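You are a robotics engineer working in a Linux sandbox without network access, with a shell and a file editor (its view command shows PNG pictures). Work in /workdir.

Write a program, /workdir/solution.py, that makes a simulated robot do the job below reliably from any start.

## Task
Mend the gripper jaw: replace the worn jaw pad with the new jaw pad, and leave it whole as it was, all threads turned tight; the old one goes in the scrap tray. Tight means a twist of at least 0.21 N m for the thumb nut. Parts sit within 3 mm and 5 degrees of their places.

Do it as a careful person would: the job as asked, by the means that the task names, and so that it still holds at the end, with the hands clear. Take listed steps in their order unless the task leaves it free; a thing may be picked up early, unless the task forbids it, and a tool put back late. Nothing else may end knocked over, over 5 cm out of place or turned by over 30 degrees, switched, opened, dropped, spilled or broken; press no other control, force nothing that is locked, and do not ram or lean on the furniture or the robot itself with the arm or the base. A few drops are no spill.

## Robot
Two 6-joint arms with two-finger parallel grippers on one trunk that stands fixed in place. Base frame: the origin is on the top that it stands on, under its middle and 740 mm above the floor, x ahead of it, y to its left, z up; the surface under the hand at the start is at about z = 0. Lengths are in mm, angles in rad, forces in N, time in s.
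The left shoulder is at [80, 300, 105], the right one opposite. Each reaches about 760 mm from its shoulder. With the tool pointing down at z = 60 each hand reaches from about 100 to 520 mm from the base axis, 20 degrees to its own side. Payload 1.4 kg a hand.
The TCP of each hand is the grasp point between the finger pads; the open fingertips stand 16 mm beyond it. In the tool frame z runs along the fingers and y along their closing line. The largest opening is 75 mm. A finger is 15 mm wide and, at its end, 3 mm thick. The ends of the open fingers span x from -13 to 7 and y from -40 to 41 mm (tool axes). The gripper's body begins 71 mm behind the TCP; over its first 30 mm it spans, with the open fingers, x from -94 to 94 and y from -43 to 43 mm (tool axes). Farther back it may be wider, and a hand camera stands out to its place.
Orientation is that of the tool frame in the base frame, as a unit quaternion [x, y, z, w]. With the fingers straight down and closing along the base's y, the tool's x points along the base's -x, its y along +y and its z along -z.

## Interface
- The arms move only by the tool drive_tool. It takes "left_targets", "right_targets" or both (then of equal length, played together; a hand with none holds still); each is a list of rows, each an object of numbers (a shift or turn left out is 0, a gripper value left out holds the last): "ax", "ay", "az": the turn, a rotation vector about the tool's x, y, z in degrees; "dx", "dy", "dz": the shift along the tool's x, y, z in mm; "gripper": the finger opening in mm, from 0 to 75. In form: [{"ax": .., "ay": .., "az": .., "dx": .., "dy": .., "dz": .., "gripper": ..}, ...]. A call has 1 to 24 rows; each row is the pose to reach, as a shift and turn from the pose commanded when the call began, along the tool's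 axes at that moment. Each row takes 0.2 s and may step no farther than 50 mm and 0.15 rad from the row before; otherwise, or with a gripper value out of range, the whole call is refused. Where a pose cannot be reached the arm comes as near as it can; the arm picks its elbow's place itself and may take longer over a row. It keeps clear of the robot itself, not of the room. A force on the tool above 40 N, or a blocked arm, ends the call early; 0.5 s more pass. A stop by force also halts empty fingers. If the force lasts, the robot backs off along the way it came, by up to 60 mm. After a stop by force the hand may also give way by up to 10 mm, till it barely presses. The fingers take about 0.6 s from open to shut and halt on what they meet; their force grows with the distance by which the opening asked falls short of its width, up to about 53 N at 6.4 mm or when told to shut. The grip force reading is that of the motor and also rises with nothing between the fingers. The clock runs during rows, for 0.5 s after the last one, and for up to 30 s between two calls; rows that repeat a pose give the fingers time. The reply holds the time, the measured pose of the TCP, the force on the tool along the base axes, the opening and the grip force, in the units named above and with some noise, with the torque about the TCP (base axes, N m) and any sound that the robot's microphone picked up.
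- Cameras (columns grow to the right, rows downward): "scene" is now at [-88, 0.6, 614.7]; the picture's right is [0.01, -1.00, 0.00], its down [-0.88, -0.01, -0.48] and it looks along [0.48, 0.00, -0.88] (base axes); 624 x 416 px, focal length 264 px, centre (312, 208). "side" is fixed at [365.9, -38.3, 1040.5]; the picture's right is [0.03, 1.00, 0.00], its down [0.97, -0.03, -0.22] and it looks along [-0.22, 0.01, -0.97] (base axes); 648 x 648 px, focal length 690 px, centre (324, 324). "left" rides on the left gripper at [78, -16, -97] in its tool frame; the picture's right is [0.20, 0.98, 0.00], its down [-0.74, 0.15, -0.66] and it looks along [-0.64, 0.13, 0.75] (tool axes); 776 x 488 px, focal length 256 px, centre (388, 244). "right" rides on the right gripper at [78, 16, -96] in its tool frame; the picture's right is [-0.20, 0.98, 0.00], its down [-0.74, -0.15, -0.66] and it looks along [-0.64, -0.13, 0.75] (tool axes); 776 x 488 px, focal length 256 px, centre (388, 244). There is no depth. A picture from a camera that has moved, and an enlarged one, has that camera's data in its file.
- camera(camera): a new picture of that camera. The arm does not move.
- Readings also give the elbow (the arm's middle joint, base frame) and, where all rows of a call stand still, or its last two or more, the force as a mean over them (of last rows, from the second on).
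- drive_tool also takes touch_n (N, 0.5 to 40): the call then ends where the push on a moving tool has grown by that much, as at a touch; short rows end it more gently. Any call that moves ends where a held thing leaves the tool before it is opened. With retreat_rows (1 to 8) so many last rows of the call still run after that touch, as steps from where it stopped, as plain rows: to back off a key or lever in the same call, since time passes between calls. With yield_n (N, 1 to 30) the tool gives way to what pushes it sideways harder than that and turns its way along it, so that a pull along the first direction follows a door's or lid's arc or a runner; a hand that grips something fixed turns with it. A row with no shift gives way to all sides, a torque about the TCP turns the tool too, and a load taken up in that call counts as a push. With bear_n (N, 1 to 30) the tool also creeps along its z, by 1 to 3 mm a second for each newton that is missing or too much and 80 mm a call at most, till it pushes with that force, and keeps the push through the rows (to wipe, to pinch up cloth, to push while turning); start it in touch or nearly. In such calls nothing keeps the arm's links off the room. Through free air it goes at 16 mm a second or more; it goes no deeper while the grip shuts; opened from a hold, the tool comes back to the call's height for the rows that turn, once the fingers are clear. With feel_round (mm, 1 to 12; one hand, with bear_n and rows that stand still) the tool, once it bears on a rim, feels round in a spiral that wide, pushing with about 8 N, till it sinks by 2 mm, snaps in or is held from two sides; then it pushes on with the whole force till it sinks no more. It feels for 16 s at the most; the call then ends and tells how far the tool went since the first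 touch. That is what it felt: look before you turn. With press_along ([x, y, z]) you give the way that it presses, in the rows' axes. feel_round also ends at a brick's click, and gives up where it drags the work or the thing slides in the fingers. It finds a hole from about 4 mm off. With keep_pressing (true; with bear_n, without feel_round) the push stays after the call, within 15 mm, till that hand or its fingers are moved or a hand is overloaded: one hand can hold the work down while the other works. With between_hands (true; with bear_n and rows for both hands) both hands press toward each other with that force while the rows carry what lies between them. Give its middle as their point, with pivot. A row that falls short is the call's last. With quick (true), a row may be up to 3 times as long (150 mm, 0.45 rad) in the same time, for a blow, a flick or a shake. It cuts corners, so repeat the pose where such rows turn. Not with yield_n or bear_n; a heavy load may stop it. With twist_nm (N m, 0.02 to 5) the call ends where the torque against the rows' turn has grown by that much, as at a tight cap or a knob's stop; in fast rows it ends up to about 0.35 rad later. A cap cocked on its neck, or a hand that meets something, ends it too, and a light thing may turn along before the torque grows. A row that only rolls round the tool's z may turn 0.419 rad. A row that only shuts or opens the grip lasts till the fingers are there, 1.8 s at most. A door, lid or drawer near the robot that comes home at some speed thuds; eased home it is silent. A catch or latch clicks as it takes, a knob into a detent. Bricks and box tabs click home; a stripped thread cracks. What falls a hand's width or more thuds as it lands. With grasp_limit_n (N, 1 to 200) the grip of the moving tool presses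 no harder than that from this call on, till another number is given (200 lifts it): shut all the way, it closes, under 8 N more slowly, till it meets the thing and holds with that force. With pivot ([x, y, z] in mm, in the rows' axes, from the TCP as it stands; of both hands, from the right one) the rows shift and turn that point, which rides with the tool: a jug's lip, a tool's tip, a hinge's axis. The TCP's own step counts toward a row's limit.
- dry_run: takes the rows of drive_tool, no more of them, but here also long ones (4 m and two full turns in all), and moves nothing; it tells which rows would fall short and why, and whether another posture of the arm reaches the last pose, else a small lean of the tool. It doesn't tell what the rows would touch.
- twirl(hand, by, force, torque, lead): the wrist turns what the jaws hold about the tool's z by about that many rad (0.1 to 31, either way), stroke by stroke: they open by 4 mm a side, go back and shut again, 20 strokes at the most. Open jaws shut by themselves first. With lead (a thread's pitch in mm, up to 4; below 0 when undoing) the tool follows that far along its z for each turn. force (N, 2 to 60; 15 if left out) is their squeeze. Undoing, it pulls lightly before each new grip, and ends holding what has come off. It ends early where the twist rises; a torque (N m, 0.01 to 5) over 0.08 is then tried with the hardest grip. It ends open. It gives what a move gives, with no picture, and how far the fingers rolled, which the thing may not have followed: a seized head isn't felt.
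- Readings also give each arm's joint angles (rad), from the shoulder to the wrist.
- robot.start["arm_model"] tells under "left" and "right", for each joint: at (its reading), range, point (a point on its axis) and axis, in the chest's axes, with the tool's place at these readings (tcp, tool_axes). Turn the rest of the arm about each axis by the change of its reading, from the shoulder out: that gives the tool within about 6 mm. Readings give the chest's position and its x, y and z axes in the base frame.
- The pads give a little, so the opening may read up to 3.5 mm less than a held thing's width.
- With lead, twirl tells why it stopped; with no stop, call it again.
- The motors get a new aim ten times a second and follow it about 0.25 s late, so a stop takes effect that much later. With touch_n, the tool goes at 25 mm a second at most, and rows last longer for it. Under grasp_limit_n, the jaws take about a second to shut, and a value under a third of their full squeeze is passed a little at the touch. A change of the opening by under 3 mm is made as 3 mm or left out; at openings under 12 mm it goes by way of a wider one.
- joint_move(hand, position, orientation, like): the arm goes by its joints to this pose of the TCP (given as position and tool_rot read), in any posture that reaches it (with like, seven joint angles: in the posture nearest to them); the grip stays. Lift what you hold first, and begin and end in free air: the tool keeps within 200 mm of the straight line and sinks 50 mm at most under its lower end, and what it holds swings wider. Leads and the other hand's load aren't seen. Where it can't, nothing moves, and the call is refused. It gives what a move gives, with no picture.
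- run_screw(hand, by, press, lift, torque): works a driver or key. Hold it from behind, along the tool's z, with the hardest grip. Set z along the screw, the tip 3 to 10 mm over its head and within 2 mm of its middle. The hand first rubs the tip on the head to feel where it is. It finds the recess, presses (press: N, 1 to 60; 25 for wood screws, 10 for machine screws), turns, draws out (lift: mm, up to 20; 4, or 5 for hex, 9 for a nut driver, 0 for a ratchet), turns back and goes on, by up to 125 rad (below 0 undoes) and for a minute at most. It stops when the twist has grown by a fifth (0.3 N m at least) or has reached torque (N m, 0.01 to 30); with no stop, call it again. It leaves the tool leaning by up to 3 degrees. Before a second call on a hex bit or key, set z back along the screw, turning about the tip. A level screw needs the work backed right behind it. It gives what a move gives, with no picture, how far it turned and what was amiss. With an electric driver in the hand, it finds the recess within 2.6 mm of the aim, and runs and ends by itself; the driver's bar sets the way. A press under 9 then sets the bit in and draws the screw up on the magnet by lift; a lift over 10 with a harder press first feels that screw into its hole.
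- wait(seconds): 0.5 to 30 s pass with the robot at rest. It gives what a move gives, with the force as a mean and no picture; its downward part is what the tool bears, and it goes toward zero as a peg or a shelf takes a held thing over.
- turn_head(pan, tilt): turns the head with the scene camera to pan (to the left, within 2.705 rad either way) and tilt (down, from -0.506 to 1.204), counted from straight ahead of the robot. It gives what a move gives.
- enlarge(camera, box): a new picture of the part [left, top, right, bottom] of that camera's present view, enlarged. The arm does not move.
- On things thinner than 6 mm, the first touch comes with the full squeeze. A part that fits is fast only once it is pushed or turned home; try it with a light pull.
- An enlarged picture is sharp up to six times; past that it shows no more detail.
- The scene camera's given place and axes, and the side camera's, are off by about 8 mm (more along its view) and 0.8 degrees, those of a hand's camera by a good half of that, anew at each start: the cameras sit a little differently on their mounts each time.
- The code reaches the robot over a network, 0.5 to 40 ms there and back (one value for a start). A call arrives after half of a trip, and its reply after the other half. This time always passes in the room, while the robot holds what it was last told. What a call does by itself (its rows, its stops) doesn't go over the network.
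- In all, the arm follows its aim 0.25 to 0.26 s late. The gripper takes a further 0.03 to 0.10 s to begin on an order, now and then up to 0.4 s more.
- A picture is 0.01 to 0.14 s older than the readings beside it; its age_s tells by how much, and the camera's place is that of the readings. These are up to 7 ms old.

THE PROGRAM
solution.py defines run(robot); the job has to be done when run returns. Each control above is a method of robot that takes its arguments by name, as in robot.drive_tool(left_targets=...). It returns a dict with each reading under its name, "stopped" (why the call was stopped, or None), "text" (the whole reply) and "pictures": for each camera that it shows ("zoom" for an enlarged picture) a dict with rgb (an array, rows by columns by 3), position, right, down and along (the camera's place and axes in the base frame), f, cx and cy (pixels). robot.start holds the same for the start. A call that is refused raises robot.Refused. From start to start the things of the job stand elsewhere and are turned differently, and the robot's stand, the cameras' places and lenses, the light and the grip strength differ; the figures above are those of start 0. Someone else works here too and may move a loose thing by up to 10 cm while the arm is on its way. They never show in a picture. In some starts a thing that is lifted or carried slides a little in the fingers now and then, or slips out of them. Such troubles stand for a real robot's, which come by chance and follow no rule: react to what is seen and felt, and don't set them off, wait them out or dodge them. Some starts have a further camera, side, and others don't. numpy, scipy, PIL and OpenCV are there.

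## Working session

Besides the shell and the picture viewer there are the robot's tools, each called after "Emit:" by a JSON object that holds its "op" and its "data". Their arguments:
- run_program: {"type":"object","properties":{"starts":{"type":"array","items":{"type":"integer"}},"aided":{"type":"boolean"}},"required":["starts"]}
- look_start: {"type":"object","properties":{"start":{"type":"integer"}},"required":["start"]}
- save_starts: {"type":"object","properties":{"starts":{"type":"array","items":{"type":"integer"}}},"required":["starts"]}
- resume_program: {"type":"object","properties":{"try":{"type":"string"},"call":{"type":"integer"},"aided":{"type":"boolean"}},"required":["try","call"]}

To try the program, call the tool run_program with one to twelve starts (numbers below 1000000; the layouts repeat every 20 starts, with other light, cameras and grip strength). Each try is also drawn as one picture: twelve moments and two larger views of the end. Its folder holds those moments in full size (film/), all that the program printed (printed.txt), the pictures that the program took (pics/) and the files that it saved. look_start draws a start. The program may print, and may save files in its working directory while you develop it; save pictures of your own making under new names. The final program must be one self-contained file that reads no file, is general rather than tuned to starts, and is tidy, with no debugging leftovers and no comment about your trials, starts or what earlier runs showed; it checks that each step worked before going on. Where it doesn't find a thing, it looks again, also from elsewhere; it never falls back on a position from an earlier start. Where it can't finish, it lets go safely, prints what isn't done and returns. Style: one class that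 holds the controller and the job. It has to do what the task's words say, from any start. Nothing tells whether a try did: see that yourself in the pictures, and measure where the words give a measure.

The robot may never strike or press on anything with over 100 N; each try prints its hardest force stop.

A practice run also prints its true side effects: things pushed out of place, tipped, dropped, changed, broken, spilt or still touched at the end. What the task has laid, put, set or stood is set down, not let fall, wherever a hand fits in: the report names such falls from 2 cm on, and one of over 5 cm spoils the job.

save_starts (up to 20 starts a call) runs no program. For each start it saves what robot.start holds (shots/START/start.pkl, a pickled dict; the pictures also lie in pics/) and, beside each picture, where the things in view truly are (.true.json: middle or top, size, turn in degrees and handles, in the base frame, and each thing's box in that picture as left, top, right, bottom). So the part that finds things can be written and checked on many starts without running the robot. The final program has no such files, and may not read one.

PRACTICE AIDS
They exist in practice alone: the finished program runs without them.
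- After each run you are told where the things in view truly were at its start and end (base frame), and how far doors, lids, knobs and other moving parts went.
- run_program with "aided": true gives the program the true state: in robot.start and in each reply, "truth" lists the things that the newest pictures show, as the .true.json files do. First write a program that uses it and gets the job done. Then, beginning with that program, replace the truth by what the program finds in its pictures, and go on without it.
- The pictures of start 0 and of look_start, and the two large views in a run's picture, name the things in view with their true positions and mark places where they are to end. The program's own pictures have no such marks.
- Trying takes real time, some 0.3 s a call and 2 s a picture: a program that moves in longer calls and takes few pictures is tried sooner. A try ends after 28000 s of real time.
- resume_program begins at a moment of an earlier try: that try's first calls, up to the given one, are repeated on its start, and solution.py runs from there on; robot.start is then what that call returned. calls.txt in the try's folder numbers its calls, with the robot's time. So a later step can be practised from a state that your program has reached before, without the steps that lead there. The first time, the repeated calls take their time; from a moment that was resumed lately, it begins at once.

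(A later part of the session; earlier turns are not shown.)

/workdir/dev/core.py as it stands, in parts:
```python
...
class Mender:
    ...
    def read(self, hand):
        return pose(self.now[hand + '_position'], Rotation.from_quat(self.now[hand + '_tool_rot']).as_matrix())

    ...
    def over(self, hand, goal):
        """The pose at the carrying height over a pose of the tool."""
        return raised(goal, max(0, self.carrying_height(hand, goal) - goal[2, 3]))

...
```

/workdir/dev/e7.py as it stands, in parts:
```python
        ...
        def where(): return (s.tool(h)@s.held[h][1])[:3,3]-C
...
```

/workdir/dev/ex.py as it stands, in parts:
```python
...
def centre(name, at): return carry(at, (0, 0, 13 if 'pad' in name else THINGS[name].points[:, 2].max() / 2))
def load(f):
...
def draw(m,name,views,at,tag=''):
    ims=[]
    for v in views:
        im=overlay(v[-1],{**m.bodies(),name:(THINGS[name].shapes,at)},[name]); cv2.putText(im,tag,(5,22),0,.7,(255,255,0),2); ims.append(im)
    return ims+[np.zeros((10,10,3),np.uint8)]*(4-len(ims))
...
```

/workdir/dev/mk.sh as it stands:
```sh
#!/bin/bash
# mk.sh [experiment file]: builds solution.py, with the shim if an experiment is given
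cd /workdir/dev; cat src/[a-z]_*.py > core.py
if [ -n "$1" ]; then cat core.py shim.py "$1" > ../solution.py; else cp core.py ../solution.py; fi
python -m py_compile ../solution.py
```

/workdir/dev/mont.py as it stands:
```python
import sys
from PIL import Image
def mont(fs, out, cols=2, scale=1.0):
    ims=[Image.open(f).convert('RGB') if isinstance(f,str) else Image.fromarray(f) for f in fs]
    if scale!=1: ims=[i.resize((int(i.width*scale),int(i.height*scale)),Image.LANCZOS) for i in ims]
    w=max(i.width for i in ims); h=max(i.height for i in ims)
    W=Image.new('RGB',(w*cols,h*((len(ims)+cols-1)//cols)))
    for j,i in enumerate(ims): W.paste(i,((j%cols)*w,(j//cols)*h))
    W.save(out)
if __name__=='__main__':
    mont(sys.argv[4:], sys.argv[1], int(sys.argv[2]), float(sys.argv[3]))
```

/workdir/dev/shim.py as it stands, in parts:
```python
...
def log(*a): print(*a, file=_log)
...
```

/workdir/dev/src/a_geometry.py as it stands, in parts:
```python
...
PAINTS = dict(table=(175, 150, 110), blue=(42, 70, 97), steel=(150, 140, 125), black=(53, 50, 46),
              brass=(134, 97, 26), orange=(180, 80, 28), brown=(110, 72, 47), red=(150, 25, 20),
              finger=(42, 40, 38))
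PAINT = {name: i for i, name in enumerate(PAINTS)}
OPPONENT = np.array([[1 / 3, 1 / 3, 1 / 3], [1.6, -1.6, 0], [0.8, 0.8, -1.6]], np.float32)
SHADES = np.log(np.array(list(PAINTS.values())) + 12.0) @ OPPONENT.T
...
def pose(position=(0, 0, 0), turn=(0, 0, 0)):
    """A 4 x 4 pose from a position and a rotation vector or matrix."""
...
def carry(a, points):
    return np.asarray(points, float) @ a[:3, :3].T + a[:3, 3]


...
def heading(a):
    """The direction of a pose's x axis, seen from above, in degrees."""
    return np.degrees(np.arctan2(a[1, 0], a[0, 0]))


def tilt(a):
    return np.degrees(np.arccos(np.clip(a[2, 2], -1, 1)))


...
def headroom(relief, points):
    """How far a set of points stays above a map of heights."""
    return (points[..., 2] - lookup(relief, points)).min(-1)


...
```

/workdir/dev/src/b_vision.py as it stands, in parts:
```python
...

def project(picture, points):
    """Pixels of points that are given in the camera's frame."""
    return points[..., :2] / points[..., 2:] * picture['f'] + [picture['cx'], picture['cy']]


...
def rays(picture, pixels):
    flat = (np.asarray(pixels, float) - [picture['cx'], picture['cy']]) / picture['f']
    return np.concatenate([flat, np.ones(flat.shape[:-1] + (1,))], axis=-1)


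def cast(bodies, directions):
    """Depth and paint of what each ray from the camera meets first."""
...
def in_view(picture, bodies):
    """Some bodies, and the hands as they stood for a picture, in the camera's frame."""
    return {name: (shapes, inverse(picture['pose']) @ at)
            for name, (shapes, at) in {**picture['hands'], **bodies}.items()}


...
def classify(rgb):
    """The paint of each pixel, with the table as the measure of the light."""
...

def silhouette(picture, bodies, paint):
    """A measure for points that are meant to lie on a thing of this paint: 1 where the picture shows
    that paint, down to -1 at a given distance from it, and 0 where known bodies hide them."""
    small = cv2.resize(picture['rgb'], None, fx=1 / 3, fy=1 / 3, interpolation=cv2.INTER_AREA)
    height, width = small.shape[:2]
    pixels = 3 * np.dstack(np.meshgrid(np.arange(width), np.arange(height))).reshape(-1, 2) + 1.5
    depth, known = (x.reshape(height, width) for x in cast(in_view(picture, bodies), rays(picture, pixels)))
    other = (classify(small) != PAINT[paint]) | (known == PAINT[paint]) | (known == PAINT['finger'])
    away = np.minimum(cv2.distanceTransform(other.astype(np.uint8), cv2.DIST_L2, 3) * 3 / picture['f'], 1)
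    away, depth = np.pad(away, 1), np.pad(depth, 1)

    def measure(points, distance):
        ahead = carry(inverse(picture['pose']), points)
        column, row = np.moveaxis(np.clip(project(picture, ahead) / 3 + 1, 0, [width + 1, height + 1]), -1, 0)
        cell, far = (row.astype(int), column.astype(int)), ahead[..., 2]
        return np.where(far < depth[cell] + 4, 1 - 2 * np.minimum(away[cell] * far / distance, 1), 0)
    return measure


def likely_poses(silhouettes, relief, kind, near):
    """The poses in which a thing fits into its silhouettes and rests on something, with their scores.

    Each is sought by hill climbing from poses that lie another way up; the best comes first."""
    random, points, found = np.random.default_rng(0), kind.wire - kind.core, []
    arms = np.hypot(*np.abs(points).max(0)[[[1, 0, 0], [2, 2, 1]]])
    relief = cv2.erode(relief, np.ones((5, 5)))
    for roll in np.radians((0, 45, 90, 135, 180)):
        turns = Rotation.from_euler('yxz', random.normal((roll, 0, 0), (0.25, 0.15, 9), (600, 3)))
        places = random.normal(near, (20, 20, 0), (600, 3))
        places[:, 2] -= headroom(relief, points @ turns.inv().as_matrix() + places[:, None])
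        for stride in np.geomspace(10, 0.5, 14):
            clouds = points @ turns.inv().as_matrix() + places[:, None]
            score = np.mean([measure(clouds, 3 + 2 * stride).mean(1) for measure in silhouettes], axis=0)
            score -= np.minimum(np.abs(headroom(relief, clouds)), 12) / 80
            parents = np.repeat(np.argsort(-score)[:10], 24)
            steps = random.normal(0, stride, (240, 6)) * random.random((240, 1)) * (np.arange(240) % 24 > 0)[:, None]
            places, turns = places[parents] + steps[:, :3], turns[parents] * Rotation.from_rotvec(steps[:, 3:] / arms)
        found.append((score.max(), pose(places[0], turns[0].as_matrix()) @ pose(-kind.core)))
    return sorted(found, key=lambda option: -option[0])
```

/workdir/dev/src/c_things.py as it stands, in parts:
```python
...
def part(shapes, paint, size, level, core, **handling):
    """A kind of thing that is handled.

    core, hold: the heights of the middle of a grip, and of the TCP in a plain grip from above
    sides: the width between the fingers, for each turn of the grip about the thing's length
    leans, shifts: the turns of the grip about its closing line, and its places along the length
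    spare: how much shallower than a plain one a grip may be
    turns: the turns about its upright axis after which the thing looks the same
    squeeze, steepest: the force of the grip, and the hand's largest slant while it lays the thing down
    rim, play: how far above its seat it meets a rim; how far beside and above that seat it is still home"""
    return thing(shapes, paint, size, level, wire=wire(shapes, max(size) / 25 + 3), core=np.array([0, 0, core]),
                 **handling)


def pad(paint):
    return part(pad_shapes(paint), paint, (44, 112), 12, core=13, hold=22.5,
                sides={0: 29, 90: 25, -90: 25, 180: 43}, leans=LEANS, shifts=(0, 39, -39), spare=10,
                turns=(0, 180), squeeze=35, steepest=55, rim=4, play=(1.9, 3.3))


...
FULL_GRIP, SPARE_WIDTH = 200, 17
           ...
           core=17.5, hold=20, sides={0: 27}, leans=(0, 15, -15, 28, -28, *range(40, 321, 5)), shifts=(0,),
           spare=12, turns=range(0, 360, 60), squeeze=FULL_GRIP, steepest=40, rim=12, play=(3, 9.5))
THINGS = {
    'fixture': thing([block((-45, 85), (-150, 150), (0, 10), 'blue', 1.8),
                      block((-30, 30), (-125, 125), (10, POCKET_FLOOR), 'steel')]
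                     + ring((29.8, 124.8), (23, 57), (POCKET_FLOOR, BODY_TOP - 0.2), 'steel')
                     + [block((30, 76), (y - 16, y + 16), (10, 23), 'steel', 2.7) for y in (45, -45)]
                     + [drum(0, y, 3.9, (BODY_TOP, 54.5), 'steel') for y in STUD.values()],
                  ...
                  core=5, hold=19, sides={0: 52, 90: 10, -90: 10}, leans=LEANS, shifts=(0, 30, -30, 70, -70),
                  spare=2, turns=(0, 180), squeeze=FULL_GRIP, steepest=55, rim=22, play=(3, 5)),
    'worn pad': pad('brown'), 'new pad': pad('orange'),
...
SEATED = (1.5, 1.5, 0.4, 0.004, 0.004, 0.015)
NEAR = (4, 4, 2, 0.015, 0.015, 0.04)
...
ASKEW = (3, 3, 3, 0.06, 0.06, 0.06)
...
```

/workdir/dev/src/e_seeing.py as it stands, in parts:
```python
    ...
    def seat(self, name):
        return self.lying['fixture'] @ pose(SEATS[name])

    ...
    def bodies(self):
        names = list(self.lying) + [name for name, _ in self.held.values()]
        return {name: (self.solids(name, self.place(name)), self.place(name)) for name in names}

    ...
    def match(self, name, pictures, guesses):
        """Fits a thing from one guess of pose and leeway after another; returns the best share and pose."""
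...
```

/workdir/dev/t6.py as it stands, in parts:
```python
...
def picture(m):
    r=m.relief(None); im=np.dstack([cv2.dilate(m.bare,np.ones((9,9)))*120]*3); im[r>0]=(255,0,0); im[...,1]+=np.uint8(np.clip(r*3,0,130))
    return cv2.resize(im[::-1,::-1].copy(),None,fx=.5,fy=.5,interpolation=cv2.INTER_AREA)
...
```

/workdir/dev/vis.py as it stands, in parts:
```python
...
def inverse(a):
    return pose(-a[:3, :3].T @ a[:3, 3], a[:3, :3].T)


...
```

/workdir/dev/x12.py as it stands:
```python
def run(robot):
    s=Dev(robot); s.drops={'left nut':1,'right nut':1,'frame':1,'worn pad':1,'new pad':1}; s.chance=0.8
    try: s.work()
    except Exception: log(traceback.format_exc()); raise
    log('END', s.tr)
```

```bash
cd /workdir/dev; cp -r src src_old3; python - <<'E'
s=open('src/b_vision.py').read()
i=s.index('def silhouette(')
s=s[:i]+'''def silhouette(picture, bodies, paint):
    """A measure for points that are meant to lie on a thing of this paint: 1 where the picture shows
    that paint, down to -1 at a given distance from it, and in between where known bodies hide them."""
    small = cv2.resize(picture['rgb'], None, fx=1 / 3, fy=1 / 3, interpolation=cv2.INTER_AREA)
    height, width = small.shape[:2]
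    pixels = 3 * np.dstack(np.meshgrid(np.arange(width), np.arange(height))).reshape(-1, 2) + 1.5
    depth, known = (x.reshape(height, width) for x in cast(in_view(picture, bodies), rays(picture, pixels)))
    other = (classify(small) != PAINT[paint]) | (known == PAINT[paint]) | (known == PAINT['finger'])
    away = np.minimum(cv2.distanceTransform(other.astype(np.uint8), cv2.DIST_L2, 3), width) * 3 / picture['f']
    away, depth = np.pad(away, 1), np.pad(depth, 1)

    def measure(points, distance):
        ahead = carry(inverse(picture['pose']), points)
        column, row = np.moveaxis(np.clip(project(picture, ahead) / 3 + 1, 0, [width + 1, height + 1]), -1, 0)
        cell, far = (row.astype(int), column.astype(int)), ahead[..., 2]
        return np.where(far < depth[cell] + 4, 1 - 2 * np.minimum(away[cell] * far / distance, 1), 0.3)
    return measure


def likely_poses(silhouettes, relief, kind, near):
    """The poses in which a thing rests low on something and fits into its silhouettes, with their scores.

    One is sought, by hill climbing, for each way that it lies flat and each that it leans; the best is first."""
    random, points, found = np.random.default_rng(0), kind.wire - kind.core, []
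    arms = np.hypot(*np.abs(points).max(0)[[[1, 0, 0], [2, 2, 1]]])
    relief = cv2.erode(relief, np.ones((5, 5)))
    for roll, leans in product(np.radians(kind.rests), (False, True)):
        turns = Rotation.from_euler('yxz', random.normal((roll, 0, 0), (0.4 * leans, 0.15 * leans, 9), (900, 3)))
        places = random.normal(near, 18 + arms[2] / 6, (900, 3))
        for stride in np.geomspace(10, 0.5, 14):
            clouds = points @ turns.inv().as_matrix()
            places[:, 2] -= headroom(relief, clouds + places[:, None])
            clouds += places[:, None]
            score = np.mean([measure(clouds, 3 + 2 * stride).mean(1) for measure in silhouettes], axis=0)
            parents = np.repeat(np.argsort(clouds[..., 2].mean(1) / 300 - score)[:10], 24)
            steps = random.normal(0, stride, (240, 7)) * random.random((240, 1)) * (np.arange(240) % 24 > 0)[:, None]
            places = places[parents] + steps[:, :3]
            turns = (Rotation.from_euler('z', steps[:, 6:] / arms[2]) * turns[parents]
                     * Rotation.from_rotvec(leans * steps[:, 3:6] / arms))
        found.append((score[parents[0]], pose(places[0], turns[0].as_matrix()) @ pose(-kind.core)))
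    return sorted(found, key=lambda option: -option[0])


'''
s=s.replace('''def project(picture, points):''','''def dulled(picture):
    """A picture with the glints on brass painted over."""
    red, green, blue = np.moveaxis(picture['rgb'], -1, 0)
    glint = (red > 245) & (green > 185) & (blue < 0.65 * green)
    return dict(picture, rgb=np.where(glint[..., None], np.uint8(PAINTS['brass']), picture['rgb']))


def project(picture, points):''')
open('src/b_vision.py','w').write(s)
s=open('src/c_things.py').read()
s=s.replace("    turns: the turns about its upright axis after which the thing looks the same\n","    turns: the turns about its upright axis after which the thing looks the same\n    rests: the turns about its length at which it can lie flat\n")
s=s.replace("turns=(0, 180), squeeze=35,","turns=(0, 180), rests=(0, 110, 180), squeeze=35,")
s=s.replace("turns=range(0, 360, 60), squeeze=FULL_GRIP, steepest=40, rim=12, play=(3, 9.5))","turns=range(0, 360, 60), rests=(0, 90, 180), squeeze=FULL_GRIP, steepest=40, rim=12,\n           play=(3, 9.5))")
s=s.replace("spare=2, turns=(0, 180), squeeze","spare=2, turns=(0, 180), rests=(0,), squeeze")
open('src/c_things.py','w').write(s)
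E
./mk.sh x12.py; cat > ex2.py <<'E'
from ex import *
def go(f,verbose=True):
    m,name,guess,views,old,tr=load(f); kind=THINGS[name]
    views=[[dulled(p) for p in v] for v in views]
    former=m.lying.pop(name); relief=m.relief(name); others=m.bodies(); sil=[]; t=time.time()
    for v in views:
        sil.append(silhouette(v[-1],others,kind.paint)); poses=likely_poses(sil,relief,kind,carry(guess,kind.core))
        if poses[0][0]>0.35: guess=poses[0][1]
    print(f[-26:],name,len(views),'TRUE',tr,'%.1fs'%(time.time()-t))
    opts=[('like',sc,at,ASKEW) for sc,at in poses]+[('seat',0,m.seat(name),SEATED),('form',0,former,NEAR)]
    for tag,sc,at,sg in opts:
        sc=np.mean([s(carry(at,kind.wire)[None],4).mean() for s in sil])
        if sc<0.2: continue
        a0=at; sh=[]; cs=[]
        for v in views:
            s,a=m.match(name,v,[(a0,sg)]); sh.append(s); cs.append(a)
        sj,aj=m.match(name,[p for v in views[1:] for p in v],[(a0,sg)])
        sh2=[m.match(name,v,[(aj,(2,2,2,.01,.01,.01))])[0] for v in views]
        print(f'   {tag} {sc:.2f} {centre(name,a0)} t{tilt(a0):3.0f} y{heading(a0):4.0f} | sep',' '.join('%.2f'%s for s in sh),f'= {np.mean(sh):.2f} | joint {sj:.2f} {centre(name,aj)} t{tilt(aj):3.0f} |',' '.join('%.2f'%s for s in sh2),f'= {np.mean(sh2):.2f}')
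if __name__=='__main__':
    for a in sys.argv[1:]:
        r,n=a.split('/'); go(f'/workdir/runs/{r}/exam_{int(n):04d}.pkl')
E
(python ex2.py 027_start7/{162,293,346,436,524,638,778,858,881} > /tmp/o1 2>&1 &  python ex2.py 027_start0/{170,299,366,396,480,498,602,614} 027_start7/{798,1431} > /tmp/o2 2>&1; wait); cat /tmp/o1 /tmp/o2
```

```text
s/027_start7/exam_0162.pkl left nut 4 TRUE ([228.0, 328.0, 14.0], -163.0, 90) 7.0s
   like 0.87 [224.5 328.2  13.9] t 87 y-168 | sep 0.71 0.97 0.88 0.91 = 0.87 | joint 0.59 [224.8 327.5  14. ] t 91 | 0.72 0.94 0.90 0.88 = 0.86
   like 0.86 [225.  328.3  14. ] t 86 y  61 | sep 0.69 0.95 0.87 0.92 = 0.86 | joint 0.58 [224.8 327.5  14. ] t 91 | 0.71 0.97 0.87 0.90 = 0.86
   like 0.85 [224.9 328.2  14. ] t 90 y 111 | sep 0.68 0.94 0.86 0.89 = 0.84 | joint 0.57 [224.8 327.5  14. ] t 92 | 0.72 0.91 0.88 0.89 = 0.85
   like 0.77 [223.1 331.1  15.1] t165 y  11 | sep 0.40 0.37 0.42 0.34 = 0.38 | joint 0.32 [223.4 331.1  15.7] t166 | 0.41 0.39 0.26 0.33 = 0.35
   like 0.73 [224.  330.4  12. ] t  0 y-158 | sep 0.31 0.41 0.34 0.48 = 0.39 | joint 0.32 [224.9 329.4   9.6] t  4 | 0.26 0.40 0.30 0.36 = 0.33
   like 0.72 [224.1 330.7  12. ] t180 y 166 | sep 0.39 0.32 0.39 0.37 = 0.37 | joint 0.31 [225.9 329.5  19.4] t174 | 0.41 0.43 0.26 0.39 = 0.37
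   seat 0.30 [198.2 159.4  55. ] t  0 y   1 | sep 0.00 0.00 0.00 0.00 = 0.00 | joint 0.00 [198.2 159.4  55. ] t  0 | 0.00 0.00 0.00 0.00 = 0.00
s/027_start7/exam_0293.pkl right nut 3 TRUE ([135.0, -88.0, 12.0], -21.0, 0) 3.9s
   like 0.90 [135.9 -89.6  12. ] t  0 y-151 | sep 0.93 0.75 0.96 = 0.88 | joint 0.84 [135.4 -89.1   9.8] t  1 | 0.93 0.75 0.94 = 0.87
   like 0.89 [135.7 -89.9  12.5] t  4 y  47 | sep 0.87 0.74 0.91 = 0.84 | joint 0.84 [135.4 -89.2   9.8] t  1 | 0.90 0.73 0.93 = 0.85
   like 0.88 [137.3 -90.2  17.5] t149 y 107 | sep 0.59 0.34 0.67 = 0.53 | joint 0.47 [137.7 -90.9  20.5] t156 | 0.62 0.42 0.66 = 0.57
   like 0.86 [136.  -90.6  14. ] t 80 y 131 | sep 0.45 0.45 0.22 = 0.37 | joint 0.33 [135.4 -90.2  14.1] t 81 | 0.40 0.42 0.24 = 0.35
   like 0.85 [135.4 -90.8  14. ] t 90 y  56 | sep 0.30 0.43 0.32 = 0.35 | joint 0.36 [135.1 -90.6  16.2] t 93 | 0.25 0.36 0.34 = 0.32
   like 0.72 [137.2 -87.4  12. ] t180 y-156 | sep 0.91 0.72 0.69 = 0.78 | joint 0.72 [135.2 -89.2  20.6] t179 | 0.91 0.77 0.74 = 0.81
s/027_start7/exam_0346.pkl frame 4 TRUE ([249.0, 78.0, 33.0], -89.0, 13) 3.5s
   like 0.79 [247.4  78.1  33. ] t 11 y   1 | sep 0.91 0.63 0.88 0.82 = 0.81 | joint 0.78 [248.4  77.4  32.1] t 13 | 0.91 0.64 0.88 0.82 = 0.81
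   like 0.56 [244.5  85.8  38. ] t  0 y-176 | sep 0.91 0.57 0.88 0.74 = 0.77 | joint 0.78 [248.3  77.4  32.1] t 13 | 0.91 0.63 0.88 0.82 = 0.81
s/027_start7/exam_0436.pkl worn pad 4 TRUE ([217.0, -107.0, 39.0], -85.0, 18) 9.6s
   like 0.89 [ 218.4 -115.6   27.6] t110 y   6 | sep 0.28 0.42 0.18 0.33 = 0.30 | joint 0.21 [ 214.8 -113.5   34.1] t110 | 0.17 0.22 0.19 0.26 = 0.21
   like 0.88 [ 224.2 -118.9   24.7] t120 y  24 | sep 0.51 0.34 0.29 0.12 = 0.32 | joint 0.17 [ 225.4 -115.5   32.3] t115 | 0.33 0.28 0.15 0.12 = 0.22
   like 0.88 [ 225.  -121.3   24.3] t114 y  23 | sep 0.42 0.31 0.33 0.12 = 0.30 | joint 0.16 [ 228.6 -120.2   28.3] t113 | 0.29 0.30 0.10 0.10 = 0.20
   like 0.86 [ 226.3 -120.6   26. ] t 16 y  15 | sep 0.50 0.43 0.36 0.22 = 0.38 | joint 0.19 [ 226.  -120.2   28.9] t 15 | 0.22 0.33 0.30 0.18 = 0.26
   like 0.82 [ 226.5 -119.6   23. ] t  0 y-168 | sep 0.57 0.43 0.38 0.19 = 0.39 | joint 0.24 [ 224.5 -118.9   30.3] t  3 | 0.37 0.47 0.32 0.13 = 0.32
   like 0.82 [ 219.3 -114.3   21.5] t180 y  13 | sep 0.57 0.61 0.36 0.36 = 0.48 | joint 0.38 [ 216.5 -111.5   25.8] t172 | 0.43 0.59 0.40 0.21 = 0.41
   form 0.24 [ 219.4 -192.    13. ] t  1 y   4 | sep 0.40 0.00 0.55 0.06 = 0.25 | joint 0.34 [ 237.8 -192.9   15. ] t  1 | 0.41 0.60 0.58 0.07 = 0.42
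s/027_start7/exam_0524.pkl new pad 4 TRUE ([213.0, 396.0, 13.0], -170.0, 0) 7.1s
   like 0.64 [209.8 396.3  13. ] t  0 y -80 | sep 0.81 0.96 1.00 0.90 = 0.92 | joint 0.76 [210.  396.   13.6] t  3 | 0.76 0.97 0.99 0.78 = 0.87
   like 0.64 [209.5 395.9  13.2] t  0 y -80 | sep 0.81 0.96 1.00 0.91 = 0.92 | joint 0.76 [210.  396.   13.6] t  3 | 0.77 0.97 0.99 0.78 = 0.87
   like 0.61 [211.8 396.4  17.1] t112 y -81 | sep 0.44 0.67 0.59 0.35 = 0.51 | joint 0.48 [210.5 398.   16.5] t112 | 0.28 0.65 0.53 0.35 = 0.45
   like 0.60 [211.8 396.9  17.6] t110 y  99 | sep 0.46 0.67 0.57 0.35 = 0.51 | joint 0.47 [210.5 398.   16.5] t112 | 0.29 0.65 0.53 0.35 = 0.46
   like 0.53 [210.3 395.7  17.1] t112 y -80 | sep 0.59 0.46 0.80 0.53 = 0.59 | joint 0.43 [211.  395.2  14.7] t117 | 0.61 0.25 0.80 0.51 = 0.54
   like 0.35 [215.3 394.   11.5] t180 y -83 | sep 0.65 0.70 0.90 0.74 = 0.75 | joint 0.55 [210.8 396.1  -3.3] t176 | 0.74 0.57 0.92 0.75 = 0.74
   seat 0.30 [199.3  69.4  42. ] t  0 y   1 | sep 0.00 0.00 0.00 0.00 = 0.00 | joint 0.00 [199.3  69.4  42. ] t  0 | 0.00 0.00 0.00 0.00 = 0.00
   form 0.63 [208.9 395.9  13. ] t  1 y -79 | sep 0.75 0.97 1.00 0.86 = 0.89 | joint 0.78 [210.  396.1  13.7] t  1 | 0.77 0.98 1.00 0.82 = 0.89
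s/027_start7/exam_0638.pkl frame 4 TRUE ([343.0, 62.0, 5.0], -91.0, 0) 3.2s
   like 0.63 [342.2  62.    5.3] t  0 y   0 | sep 1.00 0.94 0.97 0.95 = 0.96 | joint 0.95 [343.   63.1   4.3] t  0 | 1.00 0.94 0.97 0.95 = 0.96
   like 0.63 [342.5  62.1   5. ] t  0 y-180 | sep 1.00 0.94 0.97 0.95 = 0.96 | joint 0.95 [343.   63.1   4.3] t  0 | 1.00 0.94 0.97 0.95 = 0.96
s/027_start7/exam_0778.pkl left nut 4 TRUE ([228.0, 328.0, 14.0], -163.0, 90) 5.6s
   like 0.90 [224.1 328.7  13.8] t 87 y-168 | sep 0.74 0.94 0.93 0.95 = 0.89 | joint 0.92 [224.2 328.3  14.5] t 91 | 0.75 0.94 0.91 0.93 = 0.88
   like 0.89 [224.3 328.9  14. ] t 86 y  32 | sep 0.78 0.96 0.93 0.94 = 0.90 | joint 0.92 [224.2 328.3  14. ] t 91 | 0.75 0.95 0.92 0.95 = 0.89
   like 0.87 [224.1 328.3  14. ] t 90 y 117 | sep 0.74 0.96 0.94 0.95 = 0.90 | joint 0.93 [224.1 328.3  14.5] t 91 | 0.77 0.96 0.92 0.94 = 0.89
   like 0.76 [224.3 330.5  12.8] t177 y  20 | sep 0.47 0.43 0.36 0.36 = 0.41 | joint 0.31 [224.  329.1  13.3] t177 | 0.36 0.28 0.33 0.37 = 0.34
   like 0.76 [224.2 330.7  12. ] t180 y -82 | sep 0.43 0.45 0.43 0.38 = 0.42 | joint 0.42 [225.1 329.4   9.6] t175 | 0.51 0.48 0.43 0.45 = 0.47
   like 0.68 [223.6 330.1  12. ] t  0 y-171 | sep 0.40 0.43 0.42 0.42 = 0.42 | joint 0.38 [223.2 330.2  10.9] t  3 | 0.40 0.35 0.35 0.37 = 0.36
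   seat 0.30 [198.2 159.4  55. ] t  0 y   1 | sep 0.00 0.00 0.00 0.00 = 0.00 | joint 0.00 [198.2 159.4  55. ] t  0 | 0.00 0.00 0.00 0.00 = 0.00
   form 0.64 [224.3 330.4  17.8] t162 y  65 | sep 0.52 0.35 0.39 0.36 = 0.40 | joint 0.36 [222.5 331.6  17.6] t162 | 0.49 0.37 0.37 0.37 = 0.40
s/027_start7/exam_0858.pkl left nut 4 TRUE ([200.0, 278.0, 12.0], -46.0, 0) 5.5s
   like 0.86 [196.5 279.3  15. ] t166 y -89 | sep 0.79 0.86 0.90 0.44 = 0.75 | joint 0.75 [196.7 279.5  20.4] t171 | 0.74 0.93 0.89 0.50 = 0.77
   like 0.85 [196.7 278.6  12.5] t  4 y   3 | sep 0.86 0.93 0.78 1.00 = 0.89 | joint 0.87 [196.  278.5   9.8] t  6 | 0.86 0.92 0.90 0.79 = 0.87
   like 0.85 [196.5 278.2  12. ] t  0 y -90 | sep 0.90 0.76 0.78 0.99 = 0.86 | joint 0.85 [196.  278.6   9.7] t  6 | 0.87 0.90 0.84 0.81 = 0.85
   like 0.82 [194.7 277.2  13.9] t 93 y -60 | sep 0.68 0.38 0.42 0.38 = 0.47 | joint 0.35 [195.1 278.   12.3] t 87 | 0.49 0.38 0.42 0.41 = 0.43
   like 0.80 [195.5 278.5  12. ] t180 y-179 | sep 0.93 0.63 0.62 0.61 = 0.70 | joint 0.75 [196.5 279.2  19.7] t173 | 0.83 0.88 0.90 0.51 = 0.78
   like 0.80 [194.8 277.1  14. ] t 90 y  45 | sep 0.66 0.40 0.41 0.42 = 0.47 | joint 0.38 [195.1 277.8  12.2] t 86 | 0.48 0.39 0.44 0.41 = 0.43
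   form 0.69 [198.8 276.8  14.9] t 15 y   0 | sep 0.70 0.61 0.59 0.60 = 0.63 | joint 0.58 [196.  280.7   8.3] t 15 | 0.70 0.62 0.62 0.72 = 0.66
s/027_start7/exam_0881.pkl left nut 4 TRUE ([200.0, 278.0, 12.0], -46.0, 0) 5.4s
   like 0.89 [197.4 278.4  12. ] t  0 y-102 | sep 0.89 0.97 0.98 0.98 = 0.96 | joint 0.76 [197. 278.  11.] t  2 | 0.87 0.98 0.85 0.98 = 0.92
   like 0.88 [197.2 278.1  12.1] t  1 y  20 | sep 0.90 0.97 0.98 0.98 = 0.96 | joint 0.74 [197.1 277.9  11.2] t  3 | 0.90 0.98 0.82 0.96 = 0.92
   like 0.88 [196.1 277.8  17.3] t150 y -81 | sep 0.44 0.36 0.58 0.35 = 0.43 | joint 0.42 [196.8 278.6  18. ] t156 | 0.73 0.37 0.62 0.36 = 0.52
   like 0.86 [196.4 276.3  14.1] t 38 y  92 | sep 0.57 0.70 0.47 0.35 = 0.52 | joint 0.48 [195.7 276.9  11.9] t 26 | 0.53 0.78 0.55 0.47 = 0.58
   like 0.82 [195.5 277.3  14. ] t 90 y  37 | sep 0.50 0.40 0.30 0.33 = 0.38 | joint 0.26 [196.1 278.4  17.2] t 89 | 0.38 0.33 0.23 0.28 = 0.31
   like 0.75 [198.3 279.4  12. ] t180 y 177 | sep 0.97 0.92 0.97 0.66 = 0.88 | joint 0.66 [197.  278.7  21.9] t175 | 0.80 0.86 0.77 0.64 = 0.77
   form 0.75 [195.4 278.7  16.9] t161 y-155 | sep 0.65 0.44 0.55 0.68 = 0.58 | joint 0.44 [197.4 276.6  20.8] t161 | 0.65 0.43 0.65 0.74 = 0.62
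s/027_start0/exam_0170.pkl left nut 4 TRUE ([185.0, 113.0, 12.0], -59.0, 0) 6.4s
   like 0.90 [184.8 112.3  12. ] t  0 y-160 | sep 0.89 0.97 0.89 0.91 = 0.92 | joint 0.88 [184.9 112.2  11.2] t  0 | 0.90 0.96 0.87 0.93 = 0.91
   like 0.89 [184.9 112.3  12.2] t  1 y  -7 | sep 0.89 0.96 0.90 0.90 = 0.91 | joint 0.88 [185.  112.2  11.2] t  1 | 0.90 0.97 0.87 0.93 = 0.92
   like 0.89 [184.1 110.8  17.9] t143 y 173 | sep 0.57 0.39 0.41 0.63 = 0.50 | joint 0.37 [184.8 112.1  19.1] t139 | 0.60 0.38 0.35 0.45 = 0.45
   like 0.88 [183.7 111.2  14.1] t 31 y  94 | sep 0.53 0.77 0.49 0.31 = 0.52 | joint 0.55 [183.9 111.8  12.3] t 20 | 0.75 0.96 0.55 0.44 = 0.67
   like 0.86 [184.4 112.9  14. ] t 90 y -18 | sep 0.40 0.33 0.46 0.34 = 0.38 | joint 0.32 [184.  112.9  16.8] t 85 | 0.24 0.31 0.39 0.30 = 0.31
   like 0.72 [188.  113.3  12. ] t180 y -20 | sep 0.90 0.96 0.85 0.87 = 0.90 | joint 0.78 [185.  112.4  22.3] t178 | 0.88 0.86 0.88 0.75 = 0.84
s/027_start0/exam_0299.pkl right nut 4 TRUE ([152.0, -145.0, 12.0], 171.0, 180) 7.3s
   like 0.86 [ 158.2 -147.3   12.4] t178 y -84 | sep 0.96 0.94 0.88 0.92 = 0.92 | joint 0.86 [ 158.  -147.7   12.7] t178 | 0.96 0.94 0.83 0.88 = 0.90
   like 0.86 [ 158.3 -147.3   12. ] t180 y   1 | sep 0.93 0.95 0.81 0.93 = 0.90 | joint 0.85 [ 158.  -147.7   12.7] t178 | 0.94 0.95 0.81 0.88 = 0.89
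   like 0.79 [ 157.8 -149.2   12.6] t 63 y -33 | sep 0.66 0.67 0.33 0.24 = 0.48 | joint 0.33 [ 158.6 -149.8    9.2] t 60 | 0.58 0.77 0.23 0.26 = 0.46
   like 0.79 [ 157.8 -148.7   12.6] t 63 y 148 | sep 0.58 0.68 0.33 0.22 = 0.45 | joint 0.34 [ 158.7 -149.8    9.2] t 61 | 0.58 0.74 0.31 0.25 = 0.47
   like 0.77 [ 156.8 -148.7   14. ] t 90 y   0 | sep 0.37 0.32 0.33 0.35 = 0.34 | joint 0.33 [ 158.8 -149.2    7.7] t 94 | 0.36 0.35 0.35 0.41 = 0.37
   like 0.72 [ 157.2 -147.1   12. ] t  0 y-157 | sep 0.94 0.68 0.80 0.76 = 0.79 | joint 0.81 [ 157.8 -147.5    1.9] t  1 | 0.96 0.87 0.80 0.85 = 0.87
   seat 0.30 [ 255.7 -119.8   55. ] t  0 y   1 | sep 0.00 0.00 0.00 0.00 = 0.00 | joint 0.00 [ 255.7 -119.8   55. ] t  0 | 0.00 0.00 0.00 0.00 = 0.00
s/027_start0/exam_0366.pkl frame 4 TRUE ([250.0, -30.0, 38.0], -90.0, 0) 3.4s
   like 39.42 [-117.7  -57.   501.4] t 22 y -48 | sep 0.04 0.00 0.00 0.00 = 0.01 | joint 0.00 [-117.7  -57.   501.4] t 22 | 0.03 0.00 0.00 0.00 = 0.01
   like 36.06 [-109.4  -67.   505. ] t  0 y 117 | sep 0.06 0.00 0.00 0.00 = 0.01 | joint 0.00 [-109.4  -67.   505. ] t  0 | 0.05 0.00 0.00 0.00 = 0.01
   seat 0.62 [253.6 -29.9  38. ] t  0 y   1 | sep 0.00 0.00 0.00 0.00 = 0.00 | joint 0.00 [253.6 -29.9  38. ] t  0 | 0.00 0.00 0.00 0.00 = 0.00
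   form 0.66 [202.8  -2.1   5. ] t  1 y   1 | sep 0.00 0.00 0.00 0.00 = 0.00 | joint 0.00 [202.8  -2.1   5. ] t  1 | 0.00 0.00 0.00 0.00 = 0.00
s/027_start0/exam_0396.pkl frame 4 TRUE ([250.0, -30.0, 38.0], -90.0, 0) 3.1s
   like 0.73 [252.8 -31.2  38. ] t  0 y   1 | sep 0.96 0.79 0.89 0.72 = 0.84 | joint 0.76 [254.2 -30.5  36.7] t  0 | 0.94 0.78 0.88 0.62 = 0.80
   like 0.47 [239.1 -44.9  59.8] t 69 y  -0 | sep 0.66 0.29 0.35 0.26 = 0.39 | joint 0.32 [239.8 -43.9  52.1] t 70 | 0.04 0.45 0.38 0.41 = 0.32
   seat 0.66 [253.6 -29.9  38. ] t  0 y   1 | sep 0.95 0.78 0.89 0.73 = 0.84 | joint 0.78 [254.1 -30.5  37.1] t  0 | 0.93 0.74 0.88 0.58 = 0.78
s/027_start0/exam_0480.pkl frame 4 TRUE ([250.0, -30.0, 38.0], -90.0, 0) 4.6s
   like 0.43 [242.4 -30.9  58.3] t 61 y   1 | sep 0.66 0.52 0.56 0.09 = 0.46 | joint 0.49 [241.3 -30.   52.9] t 64 | 0.60 0.49 0.57 0.31 = 0.49
   like 0.22 [244.7 -54.5  60. ] t  0 y 180 | sep 0.65 0.55 0.53 0.72 = 0.61 | joint 0.35 [244.4 -52.1  54.2] t  9 | 0.63 0.57 0.55 0.05 = 0.45
   seat 0.69 [253.6 -29.9  38. ] t  0 y   1 | sep 0.95 0.82 0.81 0.72 = 0.82 | joint 0.79 [253.  -30.3  37.8] t  0 | 0.95 0.82 0.81 0.65 = 0.81
s/027_start0/exam_0498.pkl worn pad 4 TRUE ([250.0, -30.0, 42.0], -90.0, 0) 7.5s
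   like 0.83 [116.7 111.8  17.6] t110 y  65 | sep 0.25 0.00 0.00 0.00 = 0.06 | joint 0.00 [116.7 111.8  17.6] t110 | 0.08 0.00 0.00 0.00 = 0.02
   like 0.83 [116.9 107.4  11.5] t180 y -78 | sep 0.03 0.00 0.00 0.00 = 0.01 | joint 0.00 [116.9 107.4  11.5] t180 | 0.05 0.00 0.00 0.00 = 0.01
   like 0.82 [114.8 120.1  13. ] t  0 y  58 | sep 0.00 0.00 0.00 0.00 = 0.00 | joint 0.00 [114.8 120.1  13. ] t  0 | 0.00 0.00 0.00 0.00 = 0.00
   like 0.82 [108.4  26.1  13. ] t  0 y 103 | sep 0.00 0.00 0.00 0.00 = 0.00 | joint 0.00 [108.4  26.1  13. ] t  0 | 0.00 0.00 0.00 0.00 = 0.00
   like 0.82 [95.4 67.3 11.5] t180 y-108 | sep 0.00 0.00 0.00 0.00 = 0.00 | joint 0.00 [95.4 67.3 11.5] t180 | 0.00 0.00 0.00 0.00 = 0.00
   like 0.82 [95.6 34.1 11.5] t180 y-145 | sep 0.00 0.00 0.00 0.00 = 0.00 | joint 0.00 [95.6 34.1 11.5] t180 | 0.00 0.00 0.00 0.00 = 0.00
   seat 0.62 [253.6 -29.9  42. ] t  0 y   1 | sep 0.07 0.00 0.00 0.00 = 0.02 | joint 0.00 [253.6 -29.9  42. ] t  0 | 0.27 0.00 0.00 0.00 = 0.07
   form 0.62 [253.6 -29.9  42. ] t  0 y   1 | sep 0.35 0.00 0.00 0.00 = 0.09 | joint 0.00 [253.6 -29.9  42. ] t  0 | 0.27 0.00 0.00 0.00 = 0.07
s/027_start0/exam_0602.pkl worn pad 2 TRUE ([250.0, -30.0, 42.0], -90.0, 0) 4.6s
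   seat 0.33 [253.6 -29.9  42. ] t  0 y   1 | sep 0.00 0.00 = 0.00 | joint 0.00 [253.6 -29.9  42. ] t  0 | 0.00 0.00 = 0.00
   form 0.30 [ 619.7 -525.6   23. ] t 39 y  -6 | sep 0.00 0.00 = 0.00 | joint 0.00 [ 619.7 -525.6   23. ] t 39 | 0.00 0.00 = 0.00
s/027_start0/exam_0614.pkl worn pad 4 TRUE ([250.0, -30.0, 42.0], -90.0, 0) 8.2s
   like 0.28 [ 645.7 -453.7   18.3] t 13 y 173 | sep 0.57 0.00 0.66 0.00 = 0.31 | joint 0.66 [ 641.8 -452.9   15.2] t  8 | 0.29 0.00 0.65 0.00 = 0.24
   like 0.27 [ 631.  -454.3   18.5] t134 y  -8 | sep 0.76 0.00 0.61 0.00 = 0.34 | joint 0.61 [ 629.6 -452.    16. ] t136 | 0.35 0.00 0.61 0.00 = 0.24
   like 0.27 [ 629.7 -457.1   18.4] t136 y  -7 | sep 0.76 0.00 0.75 0.00 = 0.38 | joint 0.75 [ 629.2 -454.2   14.2] t144 | 0.59 0.00 0.75 0.00 = 0.34
   like 0.26 [ 651.9 -445.2   11.5] t180 y  -1 | sep 0.34 0.00 0.67 0.00 = 0.25 | joint 0.67 [ 652.2 -444.7   11.7] t178 | 0.25 0.00 0.69 0.00 = 0.24
   like 0.21 [ 649.5 -443.1   13. ] t  0 y  -4 | sep 0.28 0.00 0.53 0.00 = 0.20 | joint 0.53 [ 647.6 -440.4   14.8] t  4 | 0.26 0.00 0.61 0.00 = 0.22
   like 0.21 [ 637.5 -441.1   17.6] t110 y  -2 | sep 0.39 0.00 0.69 0.00 = 0.27 | joint 0.69 [ 635.6 -439.8   16.1] t109 | 0.27 0.00 0.68 0.00 = 0.24
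   seat 0.48 [253.6 -29.9  42. ] t  0 y   1 | sep 0.00 0.00 0.00 0.00 = 0.00 | joint 0.00 [253.6 -29.9  42. ] t  0 | 0.00 0.00 0.00 0.00 = 0.00
   form 0.30 [ 619.7 -525.6   23. ] t 39 y  -6 | sep 0.69 0.00 0.44 0.00 = 0.28 | joint 0.44 [ 618.9 -523.8   20.3] t 39 | 0.75 0.00 0.42 0.00 = 0.29
s/027_start7/exam_0798.pkl new pad 4 TRUE ([200.0, 71.0, 42.0], 90.0, 0) 6.4s
   like 0.53 [193.   65.1  54.9] t107 y 152 | sep 0.45 0.17 0.20 0.22 = 0.26 | joint 0.65 [200.5  65.1  53. ] t105 | 0.19 0.23 0.28 0.28 = 0.25
   like 0.51 [201.   75.1  59.9] t 91 y  96 | sep 0.47 0.64 0.53 0.59 = 0.56 | joint 0.52 [198.6  75.4  56.9] t 97 | 0.19 0.53 0.51 0.51 = 0.44
   like 0.50 [192.7  66.   64.4] t 78 y 127 | sep 0.51 0.20 0.16 0.22 = 0.27 | joint 0.46 [198.5  67.6  61.8] t 84 | 0.21 0.32 0.45 0.48 = 0.37
   like 0.49 [191.7  66.1  60.1] t110 y  -4 | sep 0.53 0.13 0.17 0.11 = 0.23 | joint 0.43 [200.4  67.6  56.6] t110 | 0.43 0.27 0.28 0.22 = 0.30
   like 0.26 [190.5  61.6  56. ] t  0 y  -1 | sep 0.38 0.72 0.81 0.77 = 0.67 | joint 0.81 [192.7  57.9  51.4] t  2 | 0.57 0.23 0.35 0.30 = 0.36
   like 0.22 [192.6  68.8  54.5] t180 y   7 | sep 0.26 0.17 0.28 0.27 = 0.24 | joint 0.18 [192.5  69.5  53.7] t179 | 0.14 0.23 0.32 0.37 = 0.26
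   seat 0.49 [199.3  69.4  42. ] t  0 y   1 | sep 0.98 0.38 0.48 0.47 = 0.58 | joint 0.92 [198.9  69.5  42. ] t  0 | 0.98 0.40 0.47 0.50 = 0.59
   form 0.46 [198.5  70.9  44.2] t  0 y-179 | sep 0.96 0.38 0.47 0.45 = 0.57 | joint 0.81 [199.1  73.2  43.6] t  0 | 0.96 0.42 0.48 0.53 = 0.60
s/027_start7/exam_1431.pkl left nut 4 TRUE ([200.0, 160.0, 54.0], -173.0, 0) 5.8s
   like 0.82 [198.9 158.2  60.9] t148 y  23 | sep 0.57 0.53 0.47 0.77 = 0.58 | joint 0.43 [198.5 158.3  60. ] t147 | 0.57 0.44 0.42 0.59 = 0.50
   like 0.81 [198.5 158.9  55.3] t  0 y-160 | sep 0.98 0.92 0.89 0.86 = 0.91 | joint 0.87 [198.3 159.6  54.4] t  1 | 0.92 0.92 0.88 0.86 = 0.89
   like 0.80 [198.3 159.   55.7] t  3 y  44 | sep 0.95 0.92 0.86 0.80 = 0.88 | joint 0.85 [198.3 159.5  54.4] t  2 | 0.95 0.90 0.89 0.85 = 0.90
   like 0.80 [199.1 158.1  60.8] t146 y -20 | sep 0.52 0.49 0.44 0.69 = 0.54 | joint 0.40 [199.3 158.5  60. ] t147 | 0.55 0.46 0.43 0.49 = 0.48
   like 0.76 [201.2 158.4  57.3] t 90 y 180 | sep 0.49 0.29 0.27 0.24 = 0.32 | joint 0.28 [199.5 158.4  60. ] t 88 | 0.48 0.29 0.32 0.26 = 0.34
   like 0.66 [200.8 158.8  55.3] t180 y-138 | sep 0.95 0.60 0.76 0.56 = 0.72 | joint 0.73 [198.1 159.6  65.6] t180 | 0.95 0.61 0.84 0.75 = 0.79
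   seat 0.78 [198.2 159.4  55. ] t  0 y   1 | sep 0.98 0.90 0.86 0.84 = 0.90 | joint 0.88 [198.1 159.6  54.5] t  0 | 0.97 0.90 0.87 0.90 = 0.91
   form 0.70 [197.8 161.   53.4] t  1 y   1 | sep 0.98 0.92 0.82 0.91 = 0.91 | joint 0.88 [198.2 159.5  54.4] t  1 | 0.97 0.92 0.83 0.90 = 0.90
```

```bash
cd /workdir/dev; cat > ex3.py <<'E'
from ex import *
P=dict(PAINTS,shadow=(95,80,56)); SH=np.log(np.array(list(P.values()))+12.0)@OPPONENT.T
def cl(rgb):
    shade = np.log(rgb + 12.0) @ OPPONENT.T
    table = np.linalg.norm(shade - SHADES[0], axis=2) < 0.7
    if table.sum() > 500: shade += SHADES[0] - np.median(shade[table], axis=0)
    d=np.linalg.norm((shade[:, :, None] - SH) * [0.6, 1, 1], axis=3); d[...,8]=9
    return d.argmin(2)
pal=np.array([(200,200,200),(0,0,255),(255,255,255),(0,0,0),(255,255,0),(255,128,0),(255,0,255),(255,0,0),(0,0,0),(120,160,120)],np.uint8)
ims=[]
m,name,guess,views,at,tr=load('/workdir/runs/027_start7/exam_0798.pkl'); m.lying.pop(name); ims+=draw(m,name,views,m.seat(name))
m,name,guess,views,at,tr=load('/workdir/runs/027_start7/exam_0436.pkl'); ims+=draw(m,name,views,at)
ims+=[pal[classify(cv2.blur(v[-1]['rgb'],(3,3)))] for v in views]; ims+=[pal[cl(cv2.blur(v[-1]['rgb'],(3,3)))] for v in views]
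mont(ims,'/tmp/a.png',4,0.5)
E
python ex3.py
```

```text
(no output)
```

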